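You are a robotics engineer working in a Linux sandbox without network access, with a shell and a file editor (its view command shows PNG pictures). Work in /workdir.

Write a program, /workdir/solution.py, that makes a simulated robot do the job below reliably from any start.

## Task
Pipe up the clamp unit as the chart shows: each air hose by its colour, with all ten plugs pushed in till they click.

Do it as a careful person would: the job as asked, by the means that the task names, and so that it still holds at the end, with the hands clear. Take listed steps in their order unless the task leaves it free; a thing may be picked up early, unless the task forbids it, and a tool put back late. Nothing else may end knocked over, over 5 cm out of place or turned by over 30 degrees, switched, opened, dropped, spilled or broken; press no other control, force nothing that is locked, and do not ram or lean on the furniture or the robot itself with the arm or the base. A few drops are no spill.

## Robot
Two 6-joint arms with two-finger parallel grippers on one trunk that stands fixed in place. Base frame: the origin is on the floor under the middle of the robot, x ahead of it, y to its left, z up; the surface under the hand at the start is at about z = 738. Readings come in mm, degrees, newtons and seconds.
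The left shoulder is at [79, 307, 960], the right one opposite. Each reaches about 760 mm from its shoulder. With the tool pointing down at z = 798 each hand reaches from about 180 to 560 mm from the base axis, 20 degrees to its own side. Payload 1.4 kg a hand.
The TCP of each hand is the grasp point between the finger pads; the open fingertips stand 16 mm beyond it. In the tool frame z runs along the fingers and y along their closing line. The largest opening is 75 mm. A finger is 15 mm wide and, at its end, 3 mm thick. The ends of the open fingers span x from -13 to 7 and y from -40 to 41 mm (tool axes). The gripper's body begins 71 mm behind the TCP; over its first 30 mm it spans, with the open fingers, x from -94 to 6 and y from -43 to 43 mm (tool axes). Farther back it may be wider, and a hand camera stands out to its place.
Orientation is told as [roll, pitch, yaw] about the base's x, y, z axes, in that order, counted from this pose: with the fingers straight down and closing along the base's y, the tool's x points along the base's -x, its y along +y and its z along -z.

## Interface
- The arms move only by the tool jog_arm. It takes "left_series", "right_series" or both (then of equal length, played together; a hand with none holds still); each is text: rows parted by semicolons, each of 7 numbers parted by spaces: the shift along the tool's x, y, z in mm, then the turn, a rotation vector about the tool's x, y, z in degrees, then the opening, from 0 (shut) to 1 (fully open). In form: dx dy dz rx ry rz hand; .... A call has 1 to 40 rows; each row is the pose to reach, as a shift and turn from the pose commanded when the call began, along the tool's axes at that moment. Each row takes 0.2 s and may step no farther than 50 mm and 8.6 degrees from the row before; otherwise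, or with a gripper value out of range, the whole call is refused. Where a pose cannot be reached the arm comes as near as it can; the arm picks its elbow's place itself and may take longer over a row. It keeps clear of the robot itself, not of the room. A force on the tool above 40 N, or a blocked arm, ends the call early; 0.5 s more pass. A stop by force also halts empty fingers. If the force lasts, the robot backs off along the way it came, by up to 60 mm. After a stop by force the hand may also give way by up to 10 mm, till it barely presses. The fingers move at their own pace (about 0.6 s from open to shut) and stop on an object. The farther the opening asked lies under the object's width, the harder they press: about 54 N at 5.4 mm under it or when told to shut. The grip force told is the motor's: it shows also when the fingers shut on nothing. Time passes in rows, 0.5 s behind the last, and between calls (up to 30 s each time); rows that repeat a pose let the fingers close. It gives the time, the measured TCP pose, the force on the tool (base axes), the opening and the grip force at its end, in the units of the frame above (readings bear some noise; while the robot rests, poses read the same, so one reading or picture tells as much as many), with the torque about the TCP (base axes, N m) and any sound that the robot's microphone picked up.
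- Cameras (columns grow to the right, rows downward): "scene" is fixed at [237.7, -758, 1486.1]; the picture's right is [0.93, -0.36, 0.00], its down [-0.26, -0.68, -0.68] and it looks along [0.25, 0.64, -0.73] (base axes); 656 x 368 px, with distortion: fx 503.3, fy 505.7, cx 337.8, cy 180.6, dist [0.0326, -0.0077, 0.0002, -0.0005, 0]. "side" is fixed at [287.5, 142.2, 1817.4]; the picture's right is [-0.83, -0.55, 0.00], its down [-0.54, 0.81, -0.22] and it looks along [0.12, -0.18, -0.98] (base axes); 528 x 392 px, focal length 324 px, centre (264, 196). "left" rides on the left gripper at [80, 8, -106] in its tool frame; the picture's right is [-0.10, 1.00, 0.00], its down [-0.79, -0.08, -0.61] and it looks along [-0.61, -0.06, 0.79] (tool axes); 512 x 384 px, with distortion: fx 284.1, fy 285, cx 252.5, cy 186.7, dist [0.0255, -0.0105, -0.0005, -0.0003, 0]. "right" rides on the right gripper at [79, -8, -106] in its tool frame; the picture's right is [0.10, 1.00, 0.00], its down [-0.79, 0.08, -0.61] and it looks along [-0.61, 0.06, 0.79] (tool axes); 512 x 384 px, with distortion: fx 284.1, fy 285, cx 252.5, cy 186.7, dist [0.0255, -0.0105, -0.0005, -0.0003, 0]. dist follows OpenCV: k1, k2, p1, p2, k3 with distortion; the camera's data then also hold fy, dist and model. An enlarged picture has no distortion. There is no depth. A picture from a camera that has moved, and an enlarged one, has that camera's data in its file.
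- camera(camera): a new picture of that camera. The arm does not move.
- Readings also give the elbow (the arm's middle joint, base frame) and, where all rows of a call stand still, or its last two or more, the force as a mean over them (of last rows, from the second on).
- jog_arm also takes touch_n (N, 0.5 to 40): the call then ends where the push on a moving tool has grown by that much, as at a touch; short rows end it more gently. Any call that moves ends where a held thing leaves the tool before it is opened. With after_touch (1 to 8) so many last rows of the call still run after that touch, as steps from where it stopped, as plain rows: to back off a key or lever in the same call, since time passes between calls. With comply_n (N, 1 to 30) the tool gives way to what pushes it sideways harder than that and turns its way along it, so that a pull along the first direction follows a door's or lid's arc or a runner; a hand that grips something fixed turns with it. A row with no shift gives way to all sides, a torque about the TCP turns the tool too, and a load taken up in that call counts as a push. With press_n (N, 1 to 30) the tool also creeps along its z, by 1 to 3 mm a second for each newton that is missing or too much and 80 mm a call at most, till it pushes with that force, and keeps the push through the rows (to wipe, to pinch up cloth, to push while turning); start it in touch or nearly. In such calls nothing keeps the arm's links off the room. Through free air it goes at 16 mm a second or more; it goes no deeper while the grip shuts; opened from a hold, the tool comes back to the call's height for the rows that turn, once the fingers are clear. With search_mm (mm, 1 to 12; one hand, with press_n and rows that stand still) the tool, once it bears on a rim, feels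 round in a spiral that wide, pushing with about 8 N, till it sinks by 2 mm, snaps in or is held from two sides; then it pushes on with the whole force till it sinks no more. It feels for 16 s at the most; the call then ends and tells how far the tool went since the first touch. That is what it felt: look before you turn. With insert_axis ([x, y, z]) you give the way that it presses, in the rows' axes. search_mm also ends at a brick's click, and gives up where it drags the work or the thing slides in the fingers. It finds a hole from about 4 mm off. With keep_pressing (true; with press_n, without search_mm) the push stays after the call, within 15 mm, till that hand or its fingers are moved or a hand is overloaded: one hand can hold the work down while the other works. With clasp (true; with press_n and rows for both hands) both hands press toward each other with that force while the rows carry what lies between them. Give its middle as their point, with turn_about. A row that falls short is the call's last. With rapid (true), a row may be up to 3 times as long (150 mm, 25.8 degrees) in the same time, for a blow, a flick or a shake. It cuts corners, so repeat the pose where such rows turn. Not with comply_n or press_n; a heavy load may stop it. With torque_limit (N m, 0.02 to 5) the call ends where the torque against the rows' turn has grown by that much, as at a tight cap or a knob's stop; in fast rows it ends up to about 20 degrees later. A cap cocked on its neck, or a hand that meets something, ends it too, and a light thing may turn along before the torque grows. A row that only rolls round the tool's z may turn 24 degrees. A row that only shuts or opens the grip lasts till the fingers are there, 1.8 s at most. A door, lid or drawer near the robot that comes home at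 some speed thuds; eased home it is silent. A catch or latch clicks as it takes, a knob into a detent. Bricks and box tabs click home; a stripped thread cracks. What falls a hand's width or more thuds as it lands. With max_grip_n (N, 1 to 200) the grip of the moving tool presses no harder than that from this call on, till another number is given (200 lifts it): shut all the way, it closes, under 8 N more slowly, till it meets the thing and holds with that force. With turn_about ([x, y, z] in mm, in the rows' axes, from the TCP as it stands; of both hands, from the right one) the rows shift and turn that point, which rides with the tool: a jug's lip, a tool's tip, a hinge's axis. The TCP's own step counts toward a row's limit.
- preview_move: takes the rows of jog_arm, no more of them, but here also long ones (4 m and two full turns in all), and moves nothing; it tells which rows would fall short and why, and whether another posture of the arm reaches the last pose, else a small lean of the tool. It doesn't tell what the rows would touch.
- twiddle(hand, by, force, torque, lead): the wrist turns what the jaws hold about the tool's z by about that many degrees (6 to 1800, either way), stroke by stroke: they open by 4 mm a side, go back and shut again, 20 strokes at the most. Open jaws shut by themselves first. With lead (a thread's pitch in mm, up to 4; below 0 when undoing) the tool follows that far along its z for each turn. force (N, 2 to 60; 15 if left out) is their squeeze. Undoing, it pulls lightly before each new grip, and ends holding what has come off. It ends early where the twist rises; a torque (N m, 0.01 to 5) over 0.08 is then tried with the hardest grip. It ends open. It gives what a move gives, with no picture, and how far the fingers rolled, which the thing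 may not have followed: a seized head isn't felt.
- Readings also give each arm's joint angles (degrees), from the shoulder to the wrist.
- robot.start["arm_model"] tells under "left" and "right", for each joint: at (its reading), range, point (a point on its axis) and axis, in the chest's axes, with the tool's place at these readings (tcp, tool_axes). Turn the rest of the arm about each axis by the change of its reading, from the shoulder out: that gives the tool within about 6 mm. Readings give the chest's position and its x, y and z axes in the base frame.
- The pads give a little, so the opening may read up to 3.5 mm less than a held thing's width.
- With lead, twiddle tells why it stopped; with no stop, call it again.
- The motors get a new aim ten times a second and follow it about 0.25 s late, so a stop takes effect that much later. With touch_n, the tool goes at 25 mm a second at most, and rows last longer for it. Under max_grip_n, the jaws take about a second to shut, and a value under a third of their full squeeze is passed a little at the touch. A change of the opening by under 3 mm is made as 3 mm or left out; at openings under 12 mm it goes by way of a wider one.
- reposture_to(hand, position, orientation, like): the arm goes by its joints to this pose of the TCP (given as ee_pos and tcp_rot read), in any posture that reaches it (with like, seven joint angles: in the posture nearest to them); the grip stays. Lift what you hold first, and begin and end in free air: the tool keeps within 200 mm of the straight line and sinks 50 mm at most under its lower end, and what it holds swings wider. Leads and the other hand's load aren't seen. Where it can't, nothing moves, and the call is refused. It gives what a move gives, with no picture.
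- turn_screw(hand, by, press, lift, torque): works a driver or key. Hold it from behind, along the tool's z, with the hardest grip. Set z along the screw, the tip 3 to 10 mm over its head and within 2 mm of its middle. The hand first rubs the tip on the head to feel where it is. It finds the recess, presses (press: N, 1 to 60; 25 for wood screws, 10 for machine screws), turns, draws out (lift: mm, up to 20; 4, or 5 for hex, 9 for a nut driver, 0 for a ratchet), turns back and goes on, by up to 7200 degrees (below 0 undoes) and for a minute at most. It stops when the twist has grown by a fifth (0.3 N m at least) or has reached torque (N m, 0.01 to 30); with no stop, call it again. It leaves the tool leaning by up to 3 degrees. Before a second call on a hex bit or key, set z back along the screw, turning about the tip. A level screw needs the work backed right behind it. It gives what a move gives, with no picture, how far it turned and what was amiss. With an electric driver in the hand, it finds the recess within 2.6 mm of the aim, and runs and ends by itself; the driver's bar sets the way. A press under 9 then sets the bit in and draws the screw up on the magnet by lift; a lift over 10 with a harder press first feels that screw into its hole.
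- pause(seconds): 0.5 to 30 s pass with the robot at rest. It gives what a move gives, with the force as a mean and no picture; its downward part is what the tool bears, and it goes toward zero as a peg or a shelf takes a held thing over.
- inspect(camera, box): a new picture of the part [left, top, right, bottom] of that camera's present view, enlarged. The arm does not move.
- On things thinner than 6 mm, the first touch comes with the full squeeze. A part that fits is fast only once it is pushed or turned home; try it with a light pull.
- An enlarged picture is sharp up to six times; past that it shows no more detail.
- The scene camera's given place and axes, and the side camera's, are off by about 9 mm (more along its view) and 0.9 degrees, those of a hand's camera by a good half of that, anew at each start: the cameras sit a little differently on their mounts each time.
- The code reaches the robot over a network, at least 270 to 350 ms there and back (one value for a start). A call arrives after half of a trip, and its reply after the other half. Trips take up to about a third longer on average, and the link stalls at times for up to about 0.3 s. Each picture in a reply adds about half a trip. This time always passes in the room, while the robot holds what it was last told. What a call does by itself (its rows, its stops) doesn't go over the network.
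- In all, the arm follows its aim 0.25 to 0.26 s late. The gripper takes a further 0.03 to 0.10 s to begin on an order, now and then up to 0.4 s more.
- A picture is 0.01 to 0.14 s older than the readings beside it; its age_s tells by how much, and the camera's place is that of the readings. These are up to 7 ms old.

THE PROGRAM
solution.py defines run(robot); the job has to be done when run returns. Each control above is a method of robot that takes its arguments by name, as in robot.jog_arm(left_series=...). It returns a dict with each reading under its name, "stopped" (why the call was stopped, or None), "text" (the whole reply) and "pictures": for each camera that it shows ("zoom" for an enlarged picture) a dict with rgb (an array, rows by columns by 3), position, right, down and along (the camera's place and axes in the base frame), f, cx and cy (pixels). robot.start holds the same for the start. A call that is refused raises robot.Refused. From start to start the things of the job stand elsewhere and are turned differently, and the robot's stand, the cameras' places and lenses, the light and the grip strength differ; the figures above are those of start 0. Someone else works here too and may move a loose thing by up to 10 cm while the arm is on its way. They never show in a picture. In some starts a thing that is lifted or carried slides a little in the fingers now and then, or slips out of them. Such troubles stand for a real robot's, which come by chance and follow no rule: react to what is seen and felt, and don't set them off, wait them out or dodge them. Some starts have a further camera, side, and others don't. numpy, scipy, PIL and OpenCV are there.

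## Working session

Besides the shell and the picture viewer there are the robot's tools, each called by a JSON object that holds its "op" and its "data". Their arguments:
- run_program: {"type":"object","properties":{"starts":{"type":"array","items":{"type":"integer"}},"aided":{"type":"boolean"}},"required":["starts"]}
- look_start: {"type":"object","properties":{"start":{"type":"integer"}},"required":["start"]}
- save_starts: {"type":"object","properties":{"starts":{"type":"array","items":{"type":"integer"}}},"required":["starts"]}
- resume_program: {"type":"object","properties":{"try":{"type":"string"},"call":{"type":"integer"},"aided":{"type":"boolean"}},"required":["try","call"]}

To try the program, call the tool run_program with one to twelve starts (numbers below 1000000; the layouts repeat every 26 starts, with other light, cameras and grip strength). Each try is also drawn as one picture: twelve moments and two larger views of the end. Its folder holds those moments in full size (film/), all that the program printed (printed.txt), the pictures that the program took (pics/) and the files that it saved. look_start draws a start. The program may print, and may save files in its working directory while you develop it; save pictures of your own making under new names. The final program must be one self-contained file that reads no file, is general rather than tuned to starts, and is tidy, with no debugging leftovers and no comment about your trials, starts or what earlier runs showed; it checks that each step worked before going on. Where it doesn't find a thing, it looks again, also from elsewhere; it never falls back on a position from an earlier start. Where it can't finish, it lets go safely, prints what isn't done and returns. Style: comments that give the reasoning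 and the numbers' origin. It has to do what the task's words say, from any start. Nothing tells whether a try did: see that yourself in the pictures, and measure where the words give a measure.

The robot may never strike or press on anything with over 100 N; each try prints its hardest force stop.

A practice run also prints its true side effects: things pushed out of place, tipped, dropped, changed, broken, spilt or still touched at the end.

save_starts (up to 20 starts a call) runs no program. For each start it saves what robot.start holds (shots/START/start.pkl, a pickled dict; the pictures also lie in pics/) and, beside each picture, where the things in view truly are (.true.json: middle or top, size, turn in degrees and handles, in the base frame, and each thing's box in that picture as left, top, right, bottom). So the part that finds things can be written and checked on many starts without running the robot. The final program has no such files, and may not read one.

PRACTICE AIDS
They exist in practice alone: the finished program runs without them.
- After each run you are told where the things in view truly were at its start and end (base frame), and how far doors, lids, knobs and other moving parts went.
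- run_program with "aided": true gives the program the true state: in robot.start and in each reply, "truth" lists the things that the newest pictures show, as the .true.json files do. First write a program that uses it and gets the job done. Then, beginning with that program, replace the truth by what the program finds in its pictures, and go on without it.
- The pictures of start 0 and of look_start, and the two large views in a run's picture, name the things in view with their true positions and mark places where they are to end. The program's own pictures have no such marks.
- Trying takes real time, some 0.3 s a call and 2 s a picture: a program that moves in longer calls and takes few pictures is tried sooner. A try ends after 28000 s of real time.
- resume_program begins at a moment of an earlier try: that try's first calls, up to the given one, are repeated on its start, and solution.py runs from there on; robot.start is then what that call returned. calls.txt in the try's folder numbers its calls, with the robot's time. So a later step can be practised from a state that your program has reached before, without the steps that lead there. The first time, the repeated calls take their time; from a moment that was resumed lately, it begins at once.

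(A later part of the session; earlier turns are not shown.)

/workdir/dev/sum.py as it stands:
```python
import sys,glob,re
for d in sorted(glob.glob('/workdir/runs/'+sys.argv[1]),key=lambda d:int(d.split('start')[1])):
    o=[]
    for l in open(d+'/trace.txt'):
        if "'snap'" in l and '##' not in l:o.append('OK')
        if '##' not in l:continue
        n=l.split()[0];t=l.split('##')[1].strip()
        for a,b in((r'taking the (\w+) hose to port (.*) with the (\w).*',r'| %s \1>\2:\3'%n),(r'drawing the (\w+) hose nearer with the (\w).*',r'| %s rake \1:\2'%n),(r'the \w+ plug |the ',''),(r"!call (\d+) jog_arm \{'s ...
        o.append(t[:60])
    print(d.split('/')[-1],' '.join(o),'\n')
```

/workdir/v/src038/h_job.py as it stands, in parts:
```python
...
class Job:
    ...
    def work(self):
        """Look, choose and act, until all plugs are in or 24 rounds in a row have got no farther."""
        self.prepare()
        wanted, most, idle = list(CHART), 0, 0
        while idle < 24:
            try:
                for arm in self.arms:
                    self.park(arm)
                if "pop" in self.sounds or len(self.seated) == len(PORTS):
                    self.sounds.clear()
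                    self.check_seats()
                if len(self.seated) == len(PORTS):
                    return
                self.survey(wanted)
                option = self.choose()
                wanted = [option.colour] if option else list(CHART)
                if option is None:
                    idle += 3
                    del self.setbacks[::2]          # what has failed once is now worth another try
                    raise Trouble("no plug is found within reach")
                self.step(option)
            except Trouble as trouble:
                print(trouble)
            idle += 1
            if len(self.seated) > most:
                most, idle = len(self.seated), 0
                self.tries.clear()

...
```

{"op": "run_program", "data": {"starts": [8,320,323,400,401,402,403,404,405,406,407,408]}}

```text
start 8: the program ran to its end; ended at 1528 s after 754 calls; force stops 0; side effects: ah yellow hose a is still touched; ah black hose is still touched; ah green hose is still touched; picture: runs/038_start8/film.png
truly, at the start (base frame, mm): black air hose middle [358.0, -309.0, 746.0]; black hose plug middle [392.0, -147.0, 749.0], turned -21.0 degrees; black hose plug middle [325.0, -472.0, 749.0], turned -25.0 degrees; blue air hose middle [432.0, -82.0, 746.0]; blue hose plug middle [453.0, 83.0, 749.0], turned -16.0 degrees; blue hose plug middle [411.0, -246.0, 749.0], turned -17.0 degrees; red air hose middle [429.0, -279.0, 746.0]; red hose plug middle [452.0, -115.0, 749.0], turned -18.0 degrees; red hose plug middle [405.0, -443.0, 749.0], turned -19.0 degrees; yellow air hose middle [500.0, -139.0, 746.0]; yellow hose plug middle [528.0, 25.0, 749.0], turned -16.0 degrees; yellow hose plug middle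 [471.0, -302.0, 749.0], turned -19.0 degrees; green air hose middle [466.0, -209.0, 746.0]; green hose plug middle [491.0, -45.0, 749.0], turned -18.0 degrees; green hose plug middle [441.0, -373.0, 749.0], turned -22.0 degrees; bronze element middle [408.0, 311.0, 762.0], turned -101.0 degrees
truly, at the end (base frame, mm): black air hose middle [266.0, -155.0, 877.0]; black hose plug middle [313.0, -159.0, 787.0], turned -173.0 degrees; black hose plug middle [220.0, -177.0, 786.0], turned -88.0 degrees; blue air hose middle [296.0, -29.0, 869.0]; blue hose plug middle [239.0, -86.0, 786.0], turned -102.0 degrees; blue hose plug middle [340.0, 39.0, 786.0], turned 46.0 degrees; red air hose middle [274.0, -90.0, 876.0]; red hose plug middle [321.0, -59.0, 786.0], turned -167.0 degrees; red hose plug middle [230.0, -132.0, 786.0], turned -74.0 degrees; yellow air hose middle [182.0, -322.0, 847.0]; yellow hose plug middle [211.0, -222.0, 797.0], turned -154.0 degrees; yellow hose plug middle [169.0, -447.0, 763.0], turned -73.0 degrees; green air hose middle [170.0, -375.0, 826.0]; green hose plug middle [202.0, -268.0, 792.0], turned -106.0 degrees; green hose plug middle [146.0, -516.0, 754.0], turned -129.0 degrees; hose chart middle [653.0, -278.0, 874.0], turned -98.0 degrees
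^^^^^^^^^^^^^^^^^^^^^^^^^^^^^^^^^^^^^
KeyboardInterrupt: time is up
seated 6 sim 1528 cpu 213 real 3303 pics 398

start 320: the program ran to its end; ended at 1961 s after 1040 calls; force stops 1, the hardest at 40 N; side effects: none; picture: runs/038_start320/film.png
truly, at the start (base frame, mm): black air hose middle [358.0, -309.0, 741.0]; black hose plug middle [392.0, -147.0, 745.0], turned -21.0 degrees; black hose plug middle [325.0, -472.0, 745.0], turned -25.0 degrees; blue air hose middle [432.0, -82.0, 741.0]; blue hose plug middle [453.0, 83.0, 745.0], turned -16.0 degrees; blue hose plug middle [411.0, -246.0, 745.0], turned -17.0 degrees; red air hose middle [429.0, -279.0, 741.0]; red hose plug middle [452.0, -115.0, 745.0], turned -18.0 degrees; red hose plug middle [405.0, -443.0, 745.0], turned -19.0 degrees; yellow air hose middle [500.0, -139.0, 741.0]; yellow hose plug middle [528.0, 25.0, 745.0], turned -16.0 degrees; yellow hose plug middle [471.0, -302.0, 745.0], turned -19.0 degrees; green air hose middle [466.0, -209.0, 741.0]; green hose plug middle [491.0, -45.0, 745.0], turned -18.0 degrees; green hose plug middle [441.0, -373.0, 745.0], turned -22.0 degrees; bronze element middle [408.0, 311.0, 758.0], turned -101.0 degrees
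truly, at the end (base frame, mm): black air hose middle [360.0, -312.0, 741.0]; black hose plug middle [392.0, -148.0, 745.0], turned -9.0 degrees; black hose plug middle [321.0, -473.0, 745.0], turned -15.0 degrees; blue air hose middle [432.0, -82.0, 741.0]; blue hose plug middle [453.0, 83.0, 745.0], turned -7.0 degrees; blue hose plug middle [411.0, -246.0, 745.0], turned -7.0 degrees; red air hose middle [429.0, -279.0, 741.0]; red hose plug middle [452.0, -115.0, 745.0], turned -7.0 degrees; red hose plug middle [406.0, -444.0, 745.0], turned -7.0 degrees; yellow air hose middle [513.0, -159.0, 741.0]; yellow hose plug middle [524.0, 6.0, 745.0], turned -6.0 degrees; yellow hose plug middle [512.0, -325.0, 745.0], turned 1.0 degrees; green air hose middle [195.0, -316.0, 773.0]; green hose plug middle [257.0, -294.0, 774.0], turned 179.0 degrees; green hose plug middle [203.0, -266.0, 784.0], turned -4.0 degrees; bronze element middle [408.0, 311.0, 758.0], turned -101.0 degrees
seated 0 sim 1961 cpu 378 real 3059 pics 632

start 323: the program ran to its end; ended at 1957 s after 928 calls; force stops 3, the hardest at 52 N; side effects: none; picture: runs/038_start323/film.png
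truly, at the start (base frame, mm): black air hose middle [517.0, -222.0, 740.0]; black hose plug middle [529.0, -56.0, 743.0], turned -14.0 degrees; black hose plug middle [504.0, -387.0, 743.0], turned -18.0 degrees; blue air hose middle [564.0, -75.0, 740.0]; blue hose plug middle [593.0, 89.0, 743.0], turned 5.0 degrees; blue hose plug middle [536.0, -239.0, 743.0], turned 4.0 degrees; red air hose middle [563.0, -320.0, 740.0]; red hose plug middle [576.0, -154.0, 743.0], turned 0.0 degrees; red hose plug middle [549.0, -485.0, 743.0], turned -13.0 degrees; yellow air hose middle [613.0, -42.0, 747.0]; yellow hose plug middle [647.0, 119.0, 743.0], turned -113.0 degrees; yellow hose plug middle [555.0, -197.0, 748.0], turned -114.0 degrees; green air hose middle [621.0, -169.0, 740.0]; green hose plug middle [602.0, -4.0, 743.0], turned 30.0 degrees; green hose plug middle [638.0, -334.0, 743.0], turned 9.0 degrees; bronze element middle [508.0, 348.0, 756.0], turned -96.0 degrees
truly, at the end (base frame, mm): black air hose middle [409.0, -135.0, 871.0]; black hose plug middle [454.0, -128.0, 780.0], turned -109.0 degrees; black hose plug middle [364.0, -154.0, 780.0], turned -101.0 degrees; blue air hose middle [430.0, -6.0, 854.0]; blue hose plug middle [373.0, -63.0, 780.0], turned -12.0 degrees; blue hose plug middle [464.0, 72.0, 780.0], turned 40.0 degrees; red air hose middle [415.0, -73.0, 870.0]; red hose plug middle [454.0, -28.0, 780.0], turned -132.0 degrees; red hose plug middle [369.0, -108.0, 781.0], turned 152.0 degrees; yellow air hose middle [393.0, -234.0, 868.0]; yellow hose plug middle [424.0, -296.0, 780.0], turned 136.0 degrees; yellow hose plug middle [359.0, -200.0, 780.0], turned -122.0 degrees; green air hose middle [390.0, -318.0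, 861.0]; green hose plug middle [413.0, -396.0, 780.0], turned -59.0 degrees; green hose plug middle [354.0, -246.0, 781.0], turned -86.0 degrees
seated 10 sim 1942 cpu 322 real 3025 pics 484

start 400: the program ran to its end; ended at 1412 s after 719 calls; force stops 0; side effects: none; picture: runs/038_start400/film.png
truly, at the start (base frame, mm): black air hose middle [434.0, -201.0, 740.0]; black hose plug middle [479.0, -42.0, 744.0], turned -23.0 degrees; black hose plug middle [389.0, -361.0, 744.0], turned 149.0 degrees; blue air hose middle [471.0, -274.0, 740.0]; blue hose plug middle [481.0, -108.0, 744.0], turned -5.0 degrees; blue hose plug middle [463.0, -440.0, 744.0], turned -3.0 degrees; red air hose middle [478.0, -199.0, 745.0]; red hose plug middle [535.0, -45.0, 744.0], turned -18.0 degrees; red hose plug middle [390.0, -337.0, 759.0], turned 95.0 degrees; yellow air hose middle [542.0, -158.0, 740.0]; yellow hose plug middle [573.0, 5.0, 744.0], turned -17.0 degrees; yellow hose plug middle [511.0, -321.0, 744.0], turned -20.0 degrees; green air hose middle [547.0, -315.0, 740.0]; green hose plug middle [582.0, -153.0, 744.0], turned -22.0 degrees; green hose plug middle [512.0, -478.0, 744.0], turned -25.0 degrees; bronze element middle [502.0, 338.0, 757.0], turned -105.0 degrees
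truly, at the end (base frame, mm): black air hose middle [332.0, -126.0, 872.0]; black hose plug middle [379.0, -126.0, 781.0], turned -161.0 degrees; black hose plug middle [285.0, -138.0, 781.0], turned -95.0 degrees; blue air hose middle [370.0, 6.0, 865.0]; blue hose plug middle [417.0, 70.0, 781.0], turned -57.0 degrees; blue hose plug middle [309.0, -49.0, 782.0], turned 101.0 degrees; red air hose middle [344.0, -56.0, 871.0]; red hose plug middle [297.0, -94.0, 781.0], turned 67.0 degrees; red hose plug middle [392.0, -26.0, 781.0], turned 24.0 degrees; yellow air hose middle [302.0, -233.0, 871.0]; yellow hose plug middle [324.0, -287.0, 781.0], turned 94.0 degrees; yellow hose plug middle [274.0, -183.0, 781.0], turned -98.0 degrees; green air hose middle [288.0, -305.0, 864.0]; green hose plug middle [298.0, -384.0, 781.0], turned 19.0 degrees; green hose plug middle [262.0, -227.0, 781.0], turned -107.0 degrees
seated 10 sim 1397 cpu 214 real 2323 pics 370

start 401: the program ran to its end; ended at 1795 s after 923 calls; force stops 0; side effects: none; picture: runs/038_start401/film.png
truly, at the start (base frame, mm): black air hose middle [627.0, -133.0, 754.0]; black hose plug middle [639.0, 32.0, 757.0], turned -14.0 degrees; black hose plug middle [614.0, -299.0, 757.0], turned -18.0 degrees; blue air hose middle [674.0, 14.0, 754.0]; blue hose plug middle [703.0, 177.0, 757.0], turned 5.0 degrees; blue hose plug middle [646.0, -150.0, 757.0], turned 4.0 degrees; red air hose middle [673.0, -231.0, 754.0]; red hose plug middle [686.0, -66.0, 757.0], turned 0.0 degrees; red hose plug middle [660.0, -397.0, 757.0], turned -13.0 degrees; yellow air hose middle [723.0, 47.0, 761.0]; yellow hose plug middle [758.0, 208.0, 757.0], turned -113.0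 degrees; yellow hose plug middle [665.0, -108.0, 763.0], turned -114.0 degrees; green air hose middle [731.0, -80.0, 754.0]; green hose plug middle [712.0, 85.0, 757.0], turned 30.0 degrees; green hose plug middle [748.0, -245.0, 757.0], turned 9.0 degrees; bronze element middle [618.0, 437.0, 770.0], turned -96.0 degrees
truly, at the end (base frame, mm): black air hose middle [522.0, -52.0, 886.0]; black hose plug middle [564.0, -39.0, 795.0], turned -120.0 degrees; black hose plug middle [474.0, -66.0, 795.0], turned -178.0 degrees; blue air hose middle [537.0, 88.0, 878.0]; blue hose plug middle [484.0, 26.0, 795.0], turned -31.0 degrees; blue hose plug middle [574.0, 160.0, 795.0], turned 71.0 degrees; red air hose middle [526.0, 19.0, 884.0]; red hose plug middle [563.0, 61.0, 795.0], turned -112.0 degrees; red hose plug middle [479.0, -20.0, 795.0], turned -167.0 degrees; yellow air hose middle [509.0, -151.0, 883.0]; yellow hose plug middle [534.0, -208.0, 795.0], turned 130.0 degrees; yellow hose plug middle [469.0, -111.0, 795.0], turned -171.0 degrees; green air hose middle [504.0, -231.0, 877.0]; green hose plug middle [523.0, -307.0, 795.0], turned 55.0 degrees; green hose plug middle [464.0, -157.0, 795.0], turned -165.0 degrees
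seated 10 sim 1780 cpu 291 real 2676 pics 522

start 402: the program ran to its end; ended at 1391 s after 672 calls; force stops 0; side effects: none; picture: runs/038_start402/film.png
truly, at the start (base frame, mm): black air hose middle [625.0, 26.0, 753.0]; black hose plug middle [620.0, 192.0, 756.0], turned -8.0 degrees; black hose plug middle [630.0, -140.0, 756.0], turned -12.0 degrees; blue air hose middle [665.0, 160.0, 753.0]; blue hose plug middle [676.0, 325.0, 756.0], turned -13.0 degrees; blue hose plug middle [654.0, -6.0, 756.0], turned -14.0 degrees; red air hose middle [694.0, -9.0, 753.0]; red hose plug middle [684.0, 156.0, 756.0], turned 2.0 degrees; red hose plug middle [714.0, -174.0, 756.0], turned 14.0 degrees; yellow air hose middle [718.0, 206.0, 753.0]; yellow hose plug middle [716.0, 372.0, 756.0], turned 0.0 degrees; yellow hose plug middle [723.0, 40.0, 756.0], turned 8.0 degrees; green air hose middle [731.0, 92.0, 753.0]; green hose plug middle [732.0, 258.0, 756.0], turned -2.0 degrees; green hose plug middle [747.0, -73.0, 756.0], turned 16.0 degrees
truly, at the end (base frame, mm): black air hose middle [501.0, 110.0, 884.0]; black hose plug middle [457.0, 94.0, 793.0], turned -76.0 degrees; black hose plug middle [544.0, 131.0, 793.0], turned 143.0 degrees; blue air hose middle [502.0, 252.0, 875.0]; blue hose plug middle [456.0, 186.0, 793.0], turned -88.0 degrees; blue hose plug middle [529.0, 330.0, 793.0], turned 130.0 degrees; red air hose middle [502.0, 181.0, 882.0]; red hose plug middle [530.0, 230.0, 793.0], turned -94.0 degrees; red hose plug middle [456.0, 140.0, 793.0], turned -160.0 degrees; yellow air hose middle [499.0, 7.0, 882.0]; yellow hose plug middle [458.0, 48.0, 793.0], turned -7.0 degrees; yellow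 hose plug middle [534.0, -40.0, 793.0], turned -78.0 degrees; green air hose middle [505.0, -68.0, 876.0]; green hose plug middle [459.0, 2.0, 793.0], turned 12.0 degrees; green hose plug middle [536.0, -140.0, 793.0], turned -99.0 degrees
seated 10 sim 1376 cpu 226 real 2192 pics 355

start 403: the program ran to its end; ended at 1547 s after 803 calls; force stops 0; side effects: none; picture: runs/038_start403/film.png
truly, at the start (base frame, mm): black air hose middle [508.0, -297.0, 743.0]; black hose plug middle [546.0, -136.0, 746.0], turned -23.0 degrees; black hose plug middle [470.0, -459.0, 746.0], turned -26.0 degrees; blue air hose middle [560.0, -179.0, 743.0]; blue hose plug middle [584.0, -15.0, 746.0], turned -17.0 degrees; blue hose plug middle [536.0, -344.0, 746.0], turned -18.0 degrees; red air hose middle [599.0, -318.0, 743.0]; red hose plug middle [622.0, -154.0, 746.0], turned -18.0 degrees; red hose plug middle [575.0, -482.0, 746.0], turned -19.0 degrees; yellow air hose middle [657.0, -220.0, 743.0]; yellow hose plug middle [695.0, -58.0, 746.0], turned -8.0 degrees; yellow hose plug middle [620.0, -382.0, 746.0], turned 0.0 degrees; green air hose middle [658.0, -302.0, 743.0]; green hose plug middle [705.0, -143.0, 746.0], turned -16.0 degrees; green hose plug middle [620.0, -464.0, 746.0], turned -10.0 degrees; bronze element middle [580.0, 264.0, 760.0], turned -103.0 degrees
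truly, at the end (base frame, mm): black air hose middle [423.0, -216.0, 875.0]; black hose plug middle [470.0, -203.0, 784.0], turned -107.0 degrees; black hose plug middle [376.0, -217.0, 784.0], turned 130.0 degrees; blue air hose middle [455.0, -70.0, 868.0]; blue hose plug middle [503.0, -5.0, 784.0], turned -107.0 degrees; blue hose plug middle [398.0, -128.0, 784.0], turned 153.0 degrees; red air hose middle [438.0, -142.0, 872.0]; red hose plug middle [387.0, -172.0, 784.0], turned -33.0 degrees; red hose plug middle [481.0, -103.0, 784.0], turned 8.0 degrees; yellow air hose middle [397.0, -324.0, 871.0]; yellow hose plug middle [419.0, -366.0, 784.0], turned 161.0 degrees; yellow hose plug middle [366.0, -262.0, 784.0], turned 97.0 degrees; green air hose middle [386.0, -385.0, 866.0]; green hose plug middle [396.0, -463.0, 784.0], turned 17.0 degrees; green hose plug middle [356.0, -307.0, 784.0], turned -128.0 degrees
seated 10 sim 1532 cpu 237 real 2432 pics 419

start 404: the program ran to its end; ended at 1455 s after 737 calls; force stops 0; side effects: none; picture: runs/038_start404/film.png
truly, at the start (base frame, mm): black air hose middle [492.0, -191.0, 763.0]; black hose plug middle [514.0, -31.0, 757.0], turned -90.0 degrees; black hose plug middle [427.0, -341.0, 751.0], turned -119.0 degrees; blue air hose middle [566.0, -147.0, 748.0]; blue hose plug middle [643.0, 0.0, 751.0], turned -23.0 degrees; blue hose plug middle [478.0, -287.0, 751.0], turned -31.0 degrees; red air hose middle [586.0, -242.0, 750.0]; red hose plug middle [739.0, -187.0, 751.0], turned -167.0 degrees; red hose plug middle [456.0, -342.0, 751.0], turned -145.0 degrees; yellow air hose middle [621.0, -189.0, 748.0]; yellow hose plug middle [706.0, -47.0,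 751.0], turned -26.0 degrees; yellow hose plug middle [528.0, -327.0, 751.0], turned -26.0 degrees; green air hose middle [523.0, -351.0, 748.0]; green hose plug middle [656.0, -251.0, 751.0], turned -62.0 degrees; green hose plug middle [391.0, -451.0, 751.0], turned -66.0 degrees
truly, at the end (base frame, mm): black air hose middle [459.0, -101.0, 878.0]; black hose plug middle [498.0, -110.0, 788.0], turned -172.0 degrees; black hose plug middle [408.0, -83.0, 788.0], turned 146.0 degrees; blue air hose middle [545.0, 14.0, 872.0]; blue hose plug middle [615.0, 53.0, 788.0], turned -172.0 degrees; blue hose plug middle [466.0, -11.0, 788.0], turned 141.0 degrees; red air hose middle [496.0, -43.0, 878.0]; red hose plug middle [552.0, -25.0, 789.0], turned -171.0 degrees; red hose plug middle [437.0, -47.0, 789.0], turned 142.0 degrees; yellow air hose middle [389.0, -176.0, 877.0]; yellow hose plug middle [383.0, -236.0, 789.0], turned 92.0 degrees; yellow hose plug middle [380.0, -119.0, 789.0], turned 158.0 degrees; green air hose middle [341.0, -236.0, 872.0]; green hose plug middle [320.0, -313.0, 788.0], turned 96.0 degrees; green hose plug middle [351.0, -155.0, 788.0], turned 136.0 degrees
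seated 10 sim 1439 cpu 204 real 2226 pics 394

start 405: the program ran to its end; ended at 1359 s after 681 calls; force stops 0; side effects: none; picture: runs/038_start405/film.png
truly, at the start (base frame, mm): black air hose middle [469.0, 33.0, 748.0]; black hose plug middle [389.0, 178.0, 754.0], turned 122.0 degrees; black hose plug middle [529.0, -121.0, 750.0], turned 27.0 degrees; blue air hose middle [476.0, 134.0, 747.0]; blue hose plug middle [419.0, 290.0, 750.0], turned 24.0 degrees; blue hose plug middle [539.0, -19.0, 750.0], turned 36.0 degrees; red air hose middle [539.0, 50.0, 747.0]; red hose plug middle [514.0, 214.0, 750.0], turned -1.0 degrees; red hose plug middle [565.0, -114.0, 750.0], turned -2.0 degrees; yellow air hose middle [551.0, 154.0, 747.0]; yellow hose plug middle [525.0, 318.0, 750.0], turned 16.0 degrees; yellow hose plug middle [570.0, -11.0, 750.0], turned 13.0 degrees; green air hose middle [592.0, -1.0, 747.0]; green hose plug middle [591.0, 165.0, 750.0], turned -1.0 degrees; green hose plug middle [588.0, -167.0, 750.0], turned -4.0 degrees; bronze element middle [292.0, 561.0, 763.0], turned -79.0 degrees
truly, at the end (base frame, mm): black air hose middle [338.0, 73.0, 879.0]; black hose plug middle [382.0, 90.0, 788.0], turned -136.0 degrees; black hose plug middle [303.0, 38.0, 788.0], turned -83.0 degrees; blue air hose middle [315.0, 208.0, 871.0]; blue hose plug middle [286.0, 129.0, 788.0], turned -81.0 degrees; blue hose plug middle [332.0, 284.0, 788.0], turned 106.0 degrees; red air hose middle [326.0, 131.0, 876.0]; red hose plug middle [294.0, 84.0, 788.0], turned -81.0 degrees; red hose plug middle [352.0, 185.0, 788.0], turned -18.0 degrees; yellow air hose middle [357.0, -35.0, 876.0]; yellow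 hose plug middle [312.0, -6.0, 788.0], turned 80.0 degrees; yellow hose plug middle [403.0, -79.0, 788.0], turned -36.0 degrees; green air hose middle [380.0, -110.0, 870.0]; green hose plug middle [422.0, -177.0, 787.0], turned 66.0 degrees; green hose plug middle [321.0, -52.0, 787.0], turned -102.0 degrees; bronze element middle [292.0, 561.0, 763.0], turned -79.0 degrees
seated 10 sim 1343 cpu 202 real 2204 pics 347

start 406: the program ran to its end; ended at 1975 s after 1101 calls; force stops 0; side effects: none; picture: runs/038_start406/film.png
truly, at the start (base frame, mm): black air hose middle [463.0, 455.0, 751.0]; black hose plug middle [321.0, 541.0, 755.0], turned 69.0 degrees; black hose plug middle [605.0, 369.0, 755.0], turned 72.0 degrees; blue air hose middle [397.0, 523.0, 751.0]; blue hose plug middle [257.0, 613.0, 755.0], turned 58.0 degrees; blue hose plug middle [542.0, 444.0, 755.0], turned 71.0 degrees; red air hose middle [483.0, 510.0, 751.0]; red hose plug middle [349.0, 608.0, 755.0], turned 43.0 degrees; red hose plug middle [616.0, 411.0, 755.0], turned 43.0 degrees; yellow air hose middle [366.0, 656.0, 753.0]; yellow hose plug middle [207.0, 703.0, 755.0], turned -108.0 degrees; yellow hose plug middle [528.0, 622.0, 756.0], turned 79.0 degrees; green air hose middle [552.0, 568.0, 754.0]; green hose plug middle [421.0, 670.0, 755.0], turned 47.0 degrees; green hose plug middle [685.0, 469.0, 755.0], turned -124.0 degrees; bronze element middle [-58.0, 686.0, 768.0], turned -32.0 degrees
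truly, at the end (base frame, mm): black air hose middle [367.0, 375.0, 833.0]; black hose plug middle [332.0, 338.0, 792.0], turned 135.0 degrees; black hose plug middle [349.0, 432.0, 792.0], turned -143.0 degrees; blue air hose middle [216.0, 460.0, 877.0]; blue hose plug middle [254.0, 387.0, 792.0], turned 93.0 degrees; blue hose plug middle [173.0, 527.0, 793.0], turned 109.0 degrees; red air hose middle [279.0, 420.0, 882.0]; red hose plug middle [293.0, 363.0, 793.0], turned 77.0 degrees; red hose plug middle [257.0, 474.0, 792.0], turned 119.0 degrees; yellow air hose middle [432.0, 327.0, 882.0]; yellow hose plug middle [371.0, 315.0, 792.0], turned 11.0 degrees; yellow hose plug middle [487.0, 331.0, 792.0], turned 55.0 degrees; green air hose middle [494.0, 290.0, 876.0]; green hose plug middle [411.0, 290.0, 792.0], turned 85.0 degrees; green hose plug middle [572.0, 278.0, 792.0], turned -16.0 degrees
seated 10 sim 1961 cpu 436 real 3163 pics 679

start 407: the program ran to its end; ended at 2202 s after 1098 calls; force stops 11, the hardest at 47 N; side effects: none; picture: runs/038_start407/film.png
truly, at the start (base frame, mm): black air hose middle [660.0, 36.0, 754.0]; black hose plug middle [564.0, 171.0, 757.0], turned 27.0 degrees; black hose plug middle [757.0, -99.0, 757.0], turned 22.0 degrees; blue air hose middle [627.0, 125.0, 754.0]; blue hose plug middle [531.0, 260.0, 757.0], turned 84.0 degrees; blue hose plug middle [723.0, -11.0, 757.0], turned 51.0 degrees; red air hose middle [675.0, 95.0, 756.0]; red hose plug middle [554.0, 209.0, 758.0], turned -41.0 degrees; red hose plug middle [785.0, -28.0, 757.0], turned 51.0 degrees; yellow air hose middle [609.0, 219.0, 754.0]; yellow hose plug middle [493.0, 338.0, 757.0],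 turned 41.0 degrees; yellow hose plug middle [725.0, 100.0, 757.0], turned 39.0 degrees; green air hose middle [752.0, 151.0, 754.0]; green hose plug middle [659.0, 288.0, 757.0], turned 25.0 degrees; green hose plug middle [845.0, 13.0, 757.0], turned 21.0 degrees; bronze element middle [261.0, 464.0, 771.0], turned -54.0 degrees
truly, at the end (base frame, mm): black air hose middle [528.0, 46.0, 890.0]; black hose plug middle [493.0, -4.0, 795.0], turned 46.0 degrees; black hose plug middle [546.0, 69.0, 808.0], turned 21.0 degrees; blue air hose middle [427.0, 151.0, 878.0]; blue hose plug middle [439.0, 70.0, 795.0], turned -133.0 degrees; blue hose plug middle [414.0, 230.0, 795.0], turned -89.0 degrees; red air hose middle [475.0, 91.0, 884.0]; red hose plug middle [466.0, 33.0, 795.0], turned -76.0 degrees; red hose plug middle [474.0, 149.0, 795.0], turned -163.0 degrees; yellow air hose middle [582.0, -56.0, 884.0]; yellow hose plug middle [520.0, -42.0, 795.0], turned 31.0 degrees; yellow hose plug middle [633.0, -69.0, 795.0], turned 75.0 degrees; green air hose middle [476.0, 261.0, 754.0]; green hose plug middle [377.0, 394.0, 757.0], turned 35.0 degrees; green hose plug middle [570.0, 124.0, 757.0], turned 32.0 degrees; bronze element middle [261.0, 464.0, 771.0], turned -54.0 degrees
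seated 8 sim 2202 cpu 361 real 3109 pics 580

start 408: the program ran to its end; ended at 1306 s after 638 calls; force stops 0; side effects: none; picture: runs/038_start408/film.png
truly, at the start (base frame, mm): black air hose middle [462.0, 13.0, 742.0]; black hose plug middle [421.0, 174.0, 745.0], turned 23.0 degrees; black hose plug middle [489.0, -150.0, 745.0], turned 12.0 degrees; blue air hose middle [463.0, 132.0, 742.0]; blue hose plug middle [426.0, 294.0, 745.0], turned 11.0 degrees; blue hose plug middle [498.0, -30.0, 745.0], turned 14.0 degrees; red air hose middle [500.0, 67.0, 742.0]; red hose plug middle [482.0, 232.0, 745.0], turned -4.0 degrees; red hose plug middle [518.0, -98.0, 745.0], turned -5.0 degrees; yellow air hose middle [545.0, 118.0, 742.0]; yellow hose plug middle [533.0, 284.0, 745.0], turned -2.0 degrees; yellow hose plug middle [558.0, -47.0, 745.0], turned -5.0 degrees; green air hose middle [570.0, 192.0, 742.0]; green hose plug middle [539.0, 355.0, 745.0], turned 1.0 degrees; green hose plug middle [601.0, 29.0, 745.0], turned -2.0 degrees; bronze element middle [297.0, 571.0, 758.0], turned -81.0 degrees
truly, at the end (base frame, mm): black air hose middle [331.0, 78.0, 874.0]; black hose plug middle [371.0, 96.0, 784.0], turned -138.0 degrees; black hose plug middle [290.0, 48.0, 782.0], turned -106.0 degrees; blue air hose middle [309.0, 210.0, 866.0]; blue hose plug middle [275.0, 139.0, 782.0], turned -85.0 degrees; blue hose plug middle [327.0, 292.0, 783.0], turned 61.0 degrees; red air hose middle [311.0, 146.0, 872.0]; red hose plug middle [343.0, 193.0, 782.0], turned -141.0 degrees; red hose plug middle [282.0, 93.0, 783.0], turned -105.0 degrees; yellow air hose middle [341.0, -17.0, 867.0]; yellow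 hose plug middle [385.0, -73.0, 782.0], turned 180.0 degrees; yellow hose plug middle [297.0, 3.0, 782.0], turned -93.0 degrees; green air hose middle [359.0, -103.0, 866.0]; green hose plug middle [401.0, -172.0, 783.0], turned 87.0 degrees; green hose plug middle [304.0, -43.0, 782.0], turned -95.0 degrees; bronze element middle [297.0, 571.0, 758.0], turned -81.0 degrees
seated 10 sim 1291 cpu 215 real 2129 pics 327
```

```bash
cd /workdir; ls; ls src; wc -l src/*; cd dev; python3 sum.py '038_*' | sed 's/shifting \([a-z]*\) hose with \(.\)[a-z]* arm/| shift \1:\2/g; s/no plug is found within reach/NOPLUG/g'
```

```text
build.py
dev
mont.py
pics
runs
shots
solution.py
src
start0
v
a_head.py
b_kin.py
c_view.py
d_plug.py
e_arm.py
f_world.py
g_plan.py
h_job.py
   100 src/a_head.py
    69 src/b_kin.py
   183 src/c_view.py
   321 src/d_plug.py
   225 src/e_arm.py
   302 src/f_world.py
   322 src/g_plan.py
   806 src/h_job.py
  2328 total
038_start8 | 63 rake green:r | 80 green>4:l did not click in port 4 STOP157(held thing left tool; ) fingers do not hold green plug: they are 0.0 mm apart fingers do not hold green plug: they are 0.0 mm apart | 207 green>4:l sticks in its port | 253 blue>1:l OK | 318 blue>CA:r OK | 375 red>2:r OK | 439 red>CB:l OK | 493 black>P:r OK | 547 black>OUT:l OK | 653 rake yellow:r | 664 rake yellow:r | 675 yellow>3:l cannot be set in as it is held | 701 rake yellow:r | 712 yellow>3:l TIME UP 

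038_start320 | shift green:r | 103 green>4:l OK | shift green:r | shift green:r | shift green:r beginning green hose afresh | 277 green>4:l STOP291(arm was blocked; comma) pop@294 OK | shift green:l | shift green:r beginning green hose afresh | 422 green>4:l pop@438 STOP440(force on tool passed i) green hose does not come up | shift green:l fingers have missed green hose | shift green:r fingers do not get round green plug | shift green:r | 557 green>4:l OK beginning green hose afresh | 641 green>4:l pop@659 !call 661 jog_arm {'left hand out of reach, approached as fa green hose does not come up thud, thud@664 | shift green:r | 740 green>4:l fingers do not get round green plug | 772 green>4:l OK beginning green hose afresh | 866 green>4:l cannot be set in as it is held | 898 green>4:l pop@918 OK | shift green:r beginning green hose afresh | 1020 green>4:l green hose does not come up not done: black into OUT, black into P, red into CB, red int 

038_start323 | 72 black>P:r OK | 125 black>OUT:l OK | 171 blue>1:l OK | 224 blue>CA:l OK | shift yellow:r | 297 red>2:r OK | shift red:l | 374 red>CB:l OK | 429 yellow>3:r OK | 479 yellow>FA:r OK | 522 green>4:r OK beginning green hose afresh | 650 green>4:r STOP660(force on tool passed i) pop@665 OK beginning green hose afresh | 718 green>4:r STOP731(force on tool passed i) STOP736(arm was blocked; comma) OK beginning green hose afresh | 783 green>4:r STOP796(force on tool passed i) pop@801 OK | shift green:r | 883 green>FB:r OK all ten plugs have clicked in 

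038_start400 | 69 red>2:r OK | 131 red>CB:l OK | 181 black>P:r OK | 236 black>OUT:l OK | 304 yellow>3:r OK | shift yellow:l | 424 yellow>FA:r fingers do not get round yellow plug | 445 yellow>FA:r OK | 492 green>4:r OK | 544 green>FB:r OK | shift blue:r | 620 blue>1:l OK | 671 blue>CA:l OK all ten plugs have clicked in 

038_start401 | shift black:r | 134 black>P:r OK | 205 black>OUT:l OK | 271 rake yellow:l | 287 red>2:r cannot be taken as it lies | 304 rake red:r | 319 red>2:r OK | 401 red>CB:l OK | shift blue:r fingers do not get round blue plug | shift blue:l | 520 blue>1:l OK | 574 blue>CA:l OK | shift yellow:r | 653 yellow>3:r OK | 734 yellow>FA:r OK | 791 rake green:r | 802 green>4:r OK | 869 green>FB:r OK all ten plugs have clicked in 

038_start402 | shift black:l | 102 black>P:l OK | 157 black>OUT:l OK | 222 rake red:r | 237 red>2:r OK | 292 red>CB:l OK | 338 blue>1:l OK | 399 blue>CA:l OK | 439 rake yellow:l | 451 yellow>3:l OK | 499 yellow>FA:r OK | 543 rake green:l | shift green:l | 582 green>4:l OK | 628 green>FB:r OK all ten plugs have clicked in 

038_start403 | 64 yellow>3:r OK | 135 yellow>FA:r OK | 188 black>P:r OK | 261 black>OUT:l OK | 307 red>2:r OK | 366 red>CB:l fingers do not get round red plug | 389 red>CB:l fingers do not get round red plug | 408 red>CB:r fingers do not hold red plug: they are 0.0 mm apart | 436 red>CB:l something keeps from port CB OK | 528 blue>1:r OK | 610 blue>CA:l OK | 654 green>4:r OK | 752 green>FB:r OK all ten plugs have clicked in 

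038_start404 | 91 green>4:r OK | 148 green>FB:r OK | 206 blue>1:r fingers do not get round blue plug | shift red:r | 282 black>P:r OK | 343 black>OUT:r OK | 391 yellow>3:r OK | 444 yellow>FA:r OK | shift blue:r | 518 blue>1:r OK | 586 blue>CA:l OK | 628 red>2:r OK | 681 red>CB:r OK all ten plugs have clicked in 

038_start405 | 61 red>2:l OK | shift red:r thud@141 | 154 red>CB:r OK | 202 blue>1:l OK | 260 blue>CA:l OK | 302 black>P:r OK | 358 black>OUT:l OK | shift yellow:l | 427 yellow>3:r OK | 479 yellow>FA:l OK | shift green:r | 557 green>4:r OK | 607 green>FB:r OK all ten plugs have clicked in 

038_start406 | 50 red>2:l OK | 122 red>CB:l OK | 171 blue>1:l OK | 250 blue>CA:l OK | 306 green>4:l OK | 372 green>FB:l OK | 416 yellow>3:l OK | 501 yellow>FA:l OK | 545 black>P:l OK | shift black:l is not seen where it was beginning black hose afresh | 691 black>P:l fingers do not hold black plug: they are 21.3 mm apart | 727 black>P:l fingers do not hold black plug: they are 21.0 mm apart | 753 black>P:l pop@776 OK | shift black:l beginning black hose afresh | 910 black>P:l pop@921 OK | shift black:l is not seen where it was | 1043 black>OUT:l OK all ten plugs have clicked in 

038_start407 | 64 yellow>3:l OK | shift yellow:l | 177 yellow>FA:l OK | 227 rake green:l | shift red:l | 278 blue>1:l thud@290 OK | 328 blue>CA:l OK | 374 red>2:l OK | 430 red>CB:l OK | 476 rake green:l | 487 rake green:l | shift black:l | 526 black>P:l something keeps from port P OK | 714 black>OUT:l OK | shift green:l | 795 rake green:l STOP803(force on tool passed i) left arm was stopped on its way STOP805(force on tool passed i) left arm was stopped on its way STOP807(force on tool passed i) left arm was stopped on its way STOP809(force on tool passed i) left arm was stopped on its way STOP812(force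 on tool passed i) left arm was stopped on its way STOP815(force on tool passed i) left arm was stopped on its way STOP817(force on tool passed i) left arm was stopped on its way STOP820(force on tool passed i) left arm was stopped on its way STOP823(force on tool passed i) left arm was stopped on its way STOP826(force on tool passed i) left arm was stopped on its way STOP829(force on tool passed i) left arm was stopped on its way pop@832 | shift green:l | shift green:l | 892 rake green:l | 901 rake green:l | shift green:l | shift green:l | shift green:l | shift green:l | shift green:l | shift green:l | shift green:l not done: green into FB, green into 4 

038_start408 | 64 blue>1:l OK | 117 blue>CA:l OK | 167 red>2:r OK | 223 red>CB:r OK | 275 black>P:r OK | 327 black>OUT:r OK | shift yellow:l | 411 yellow>3:r OK | 473 yellow>FA:l OK | shift green:l | 539 green>4:r OK | 585 green>FB:r OK all ten plugs have clicked in 
```

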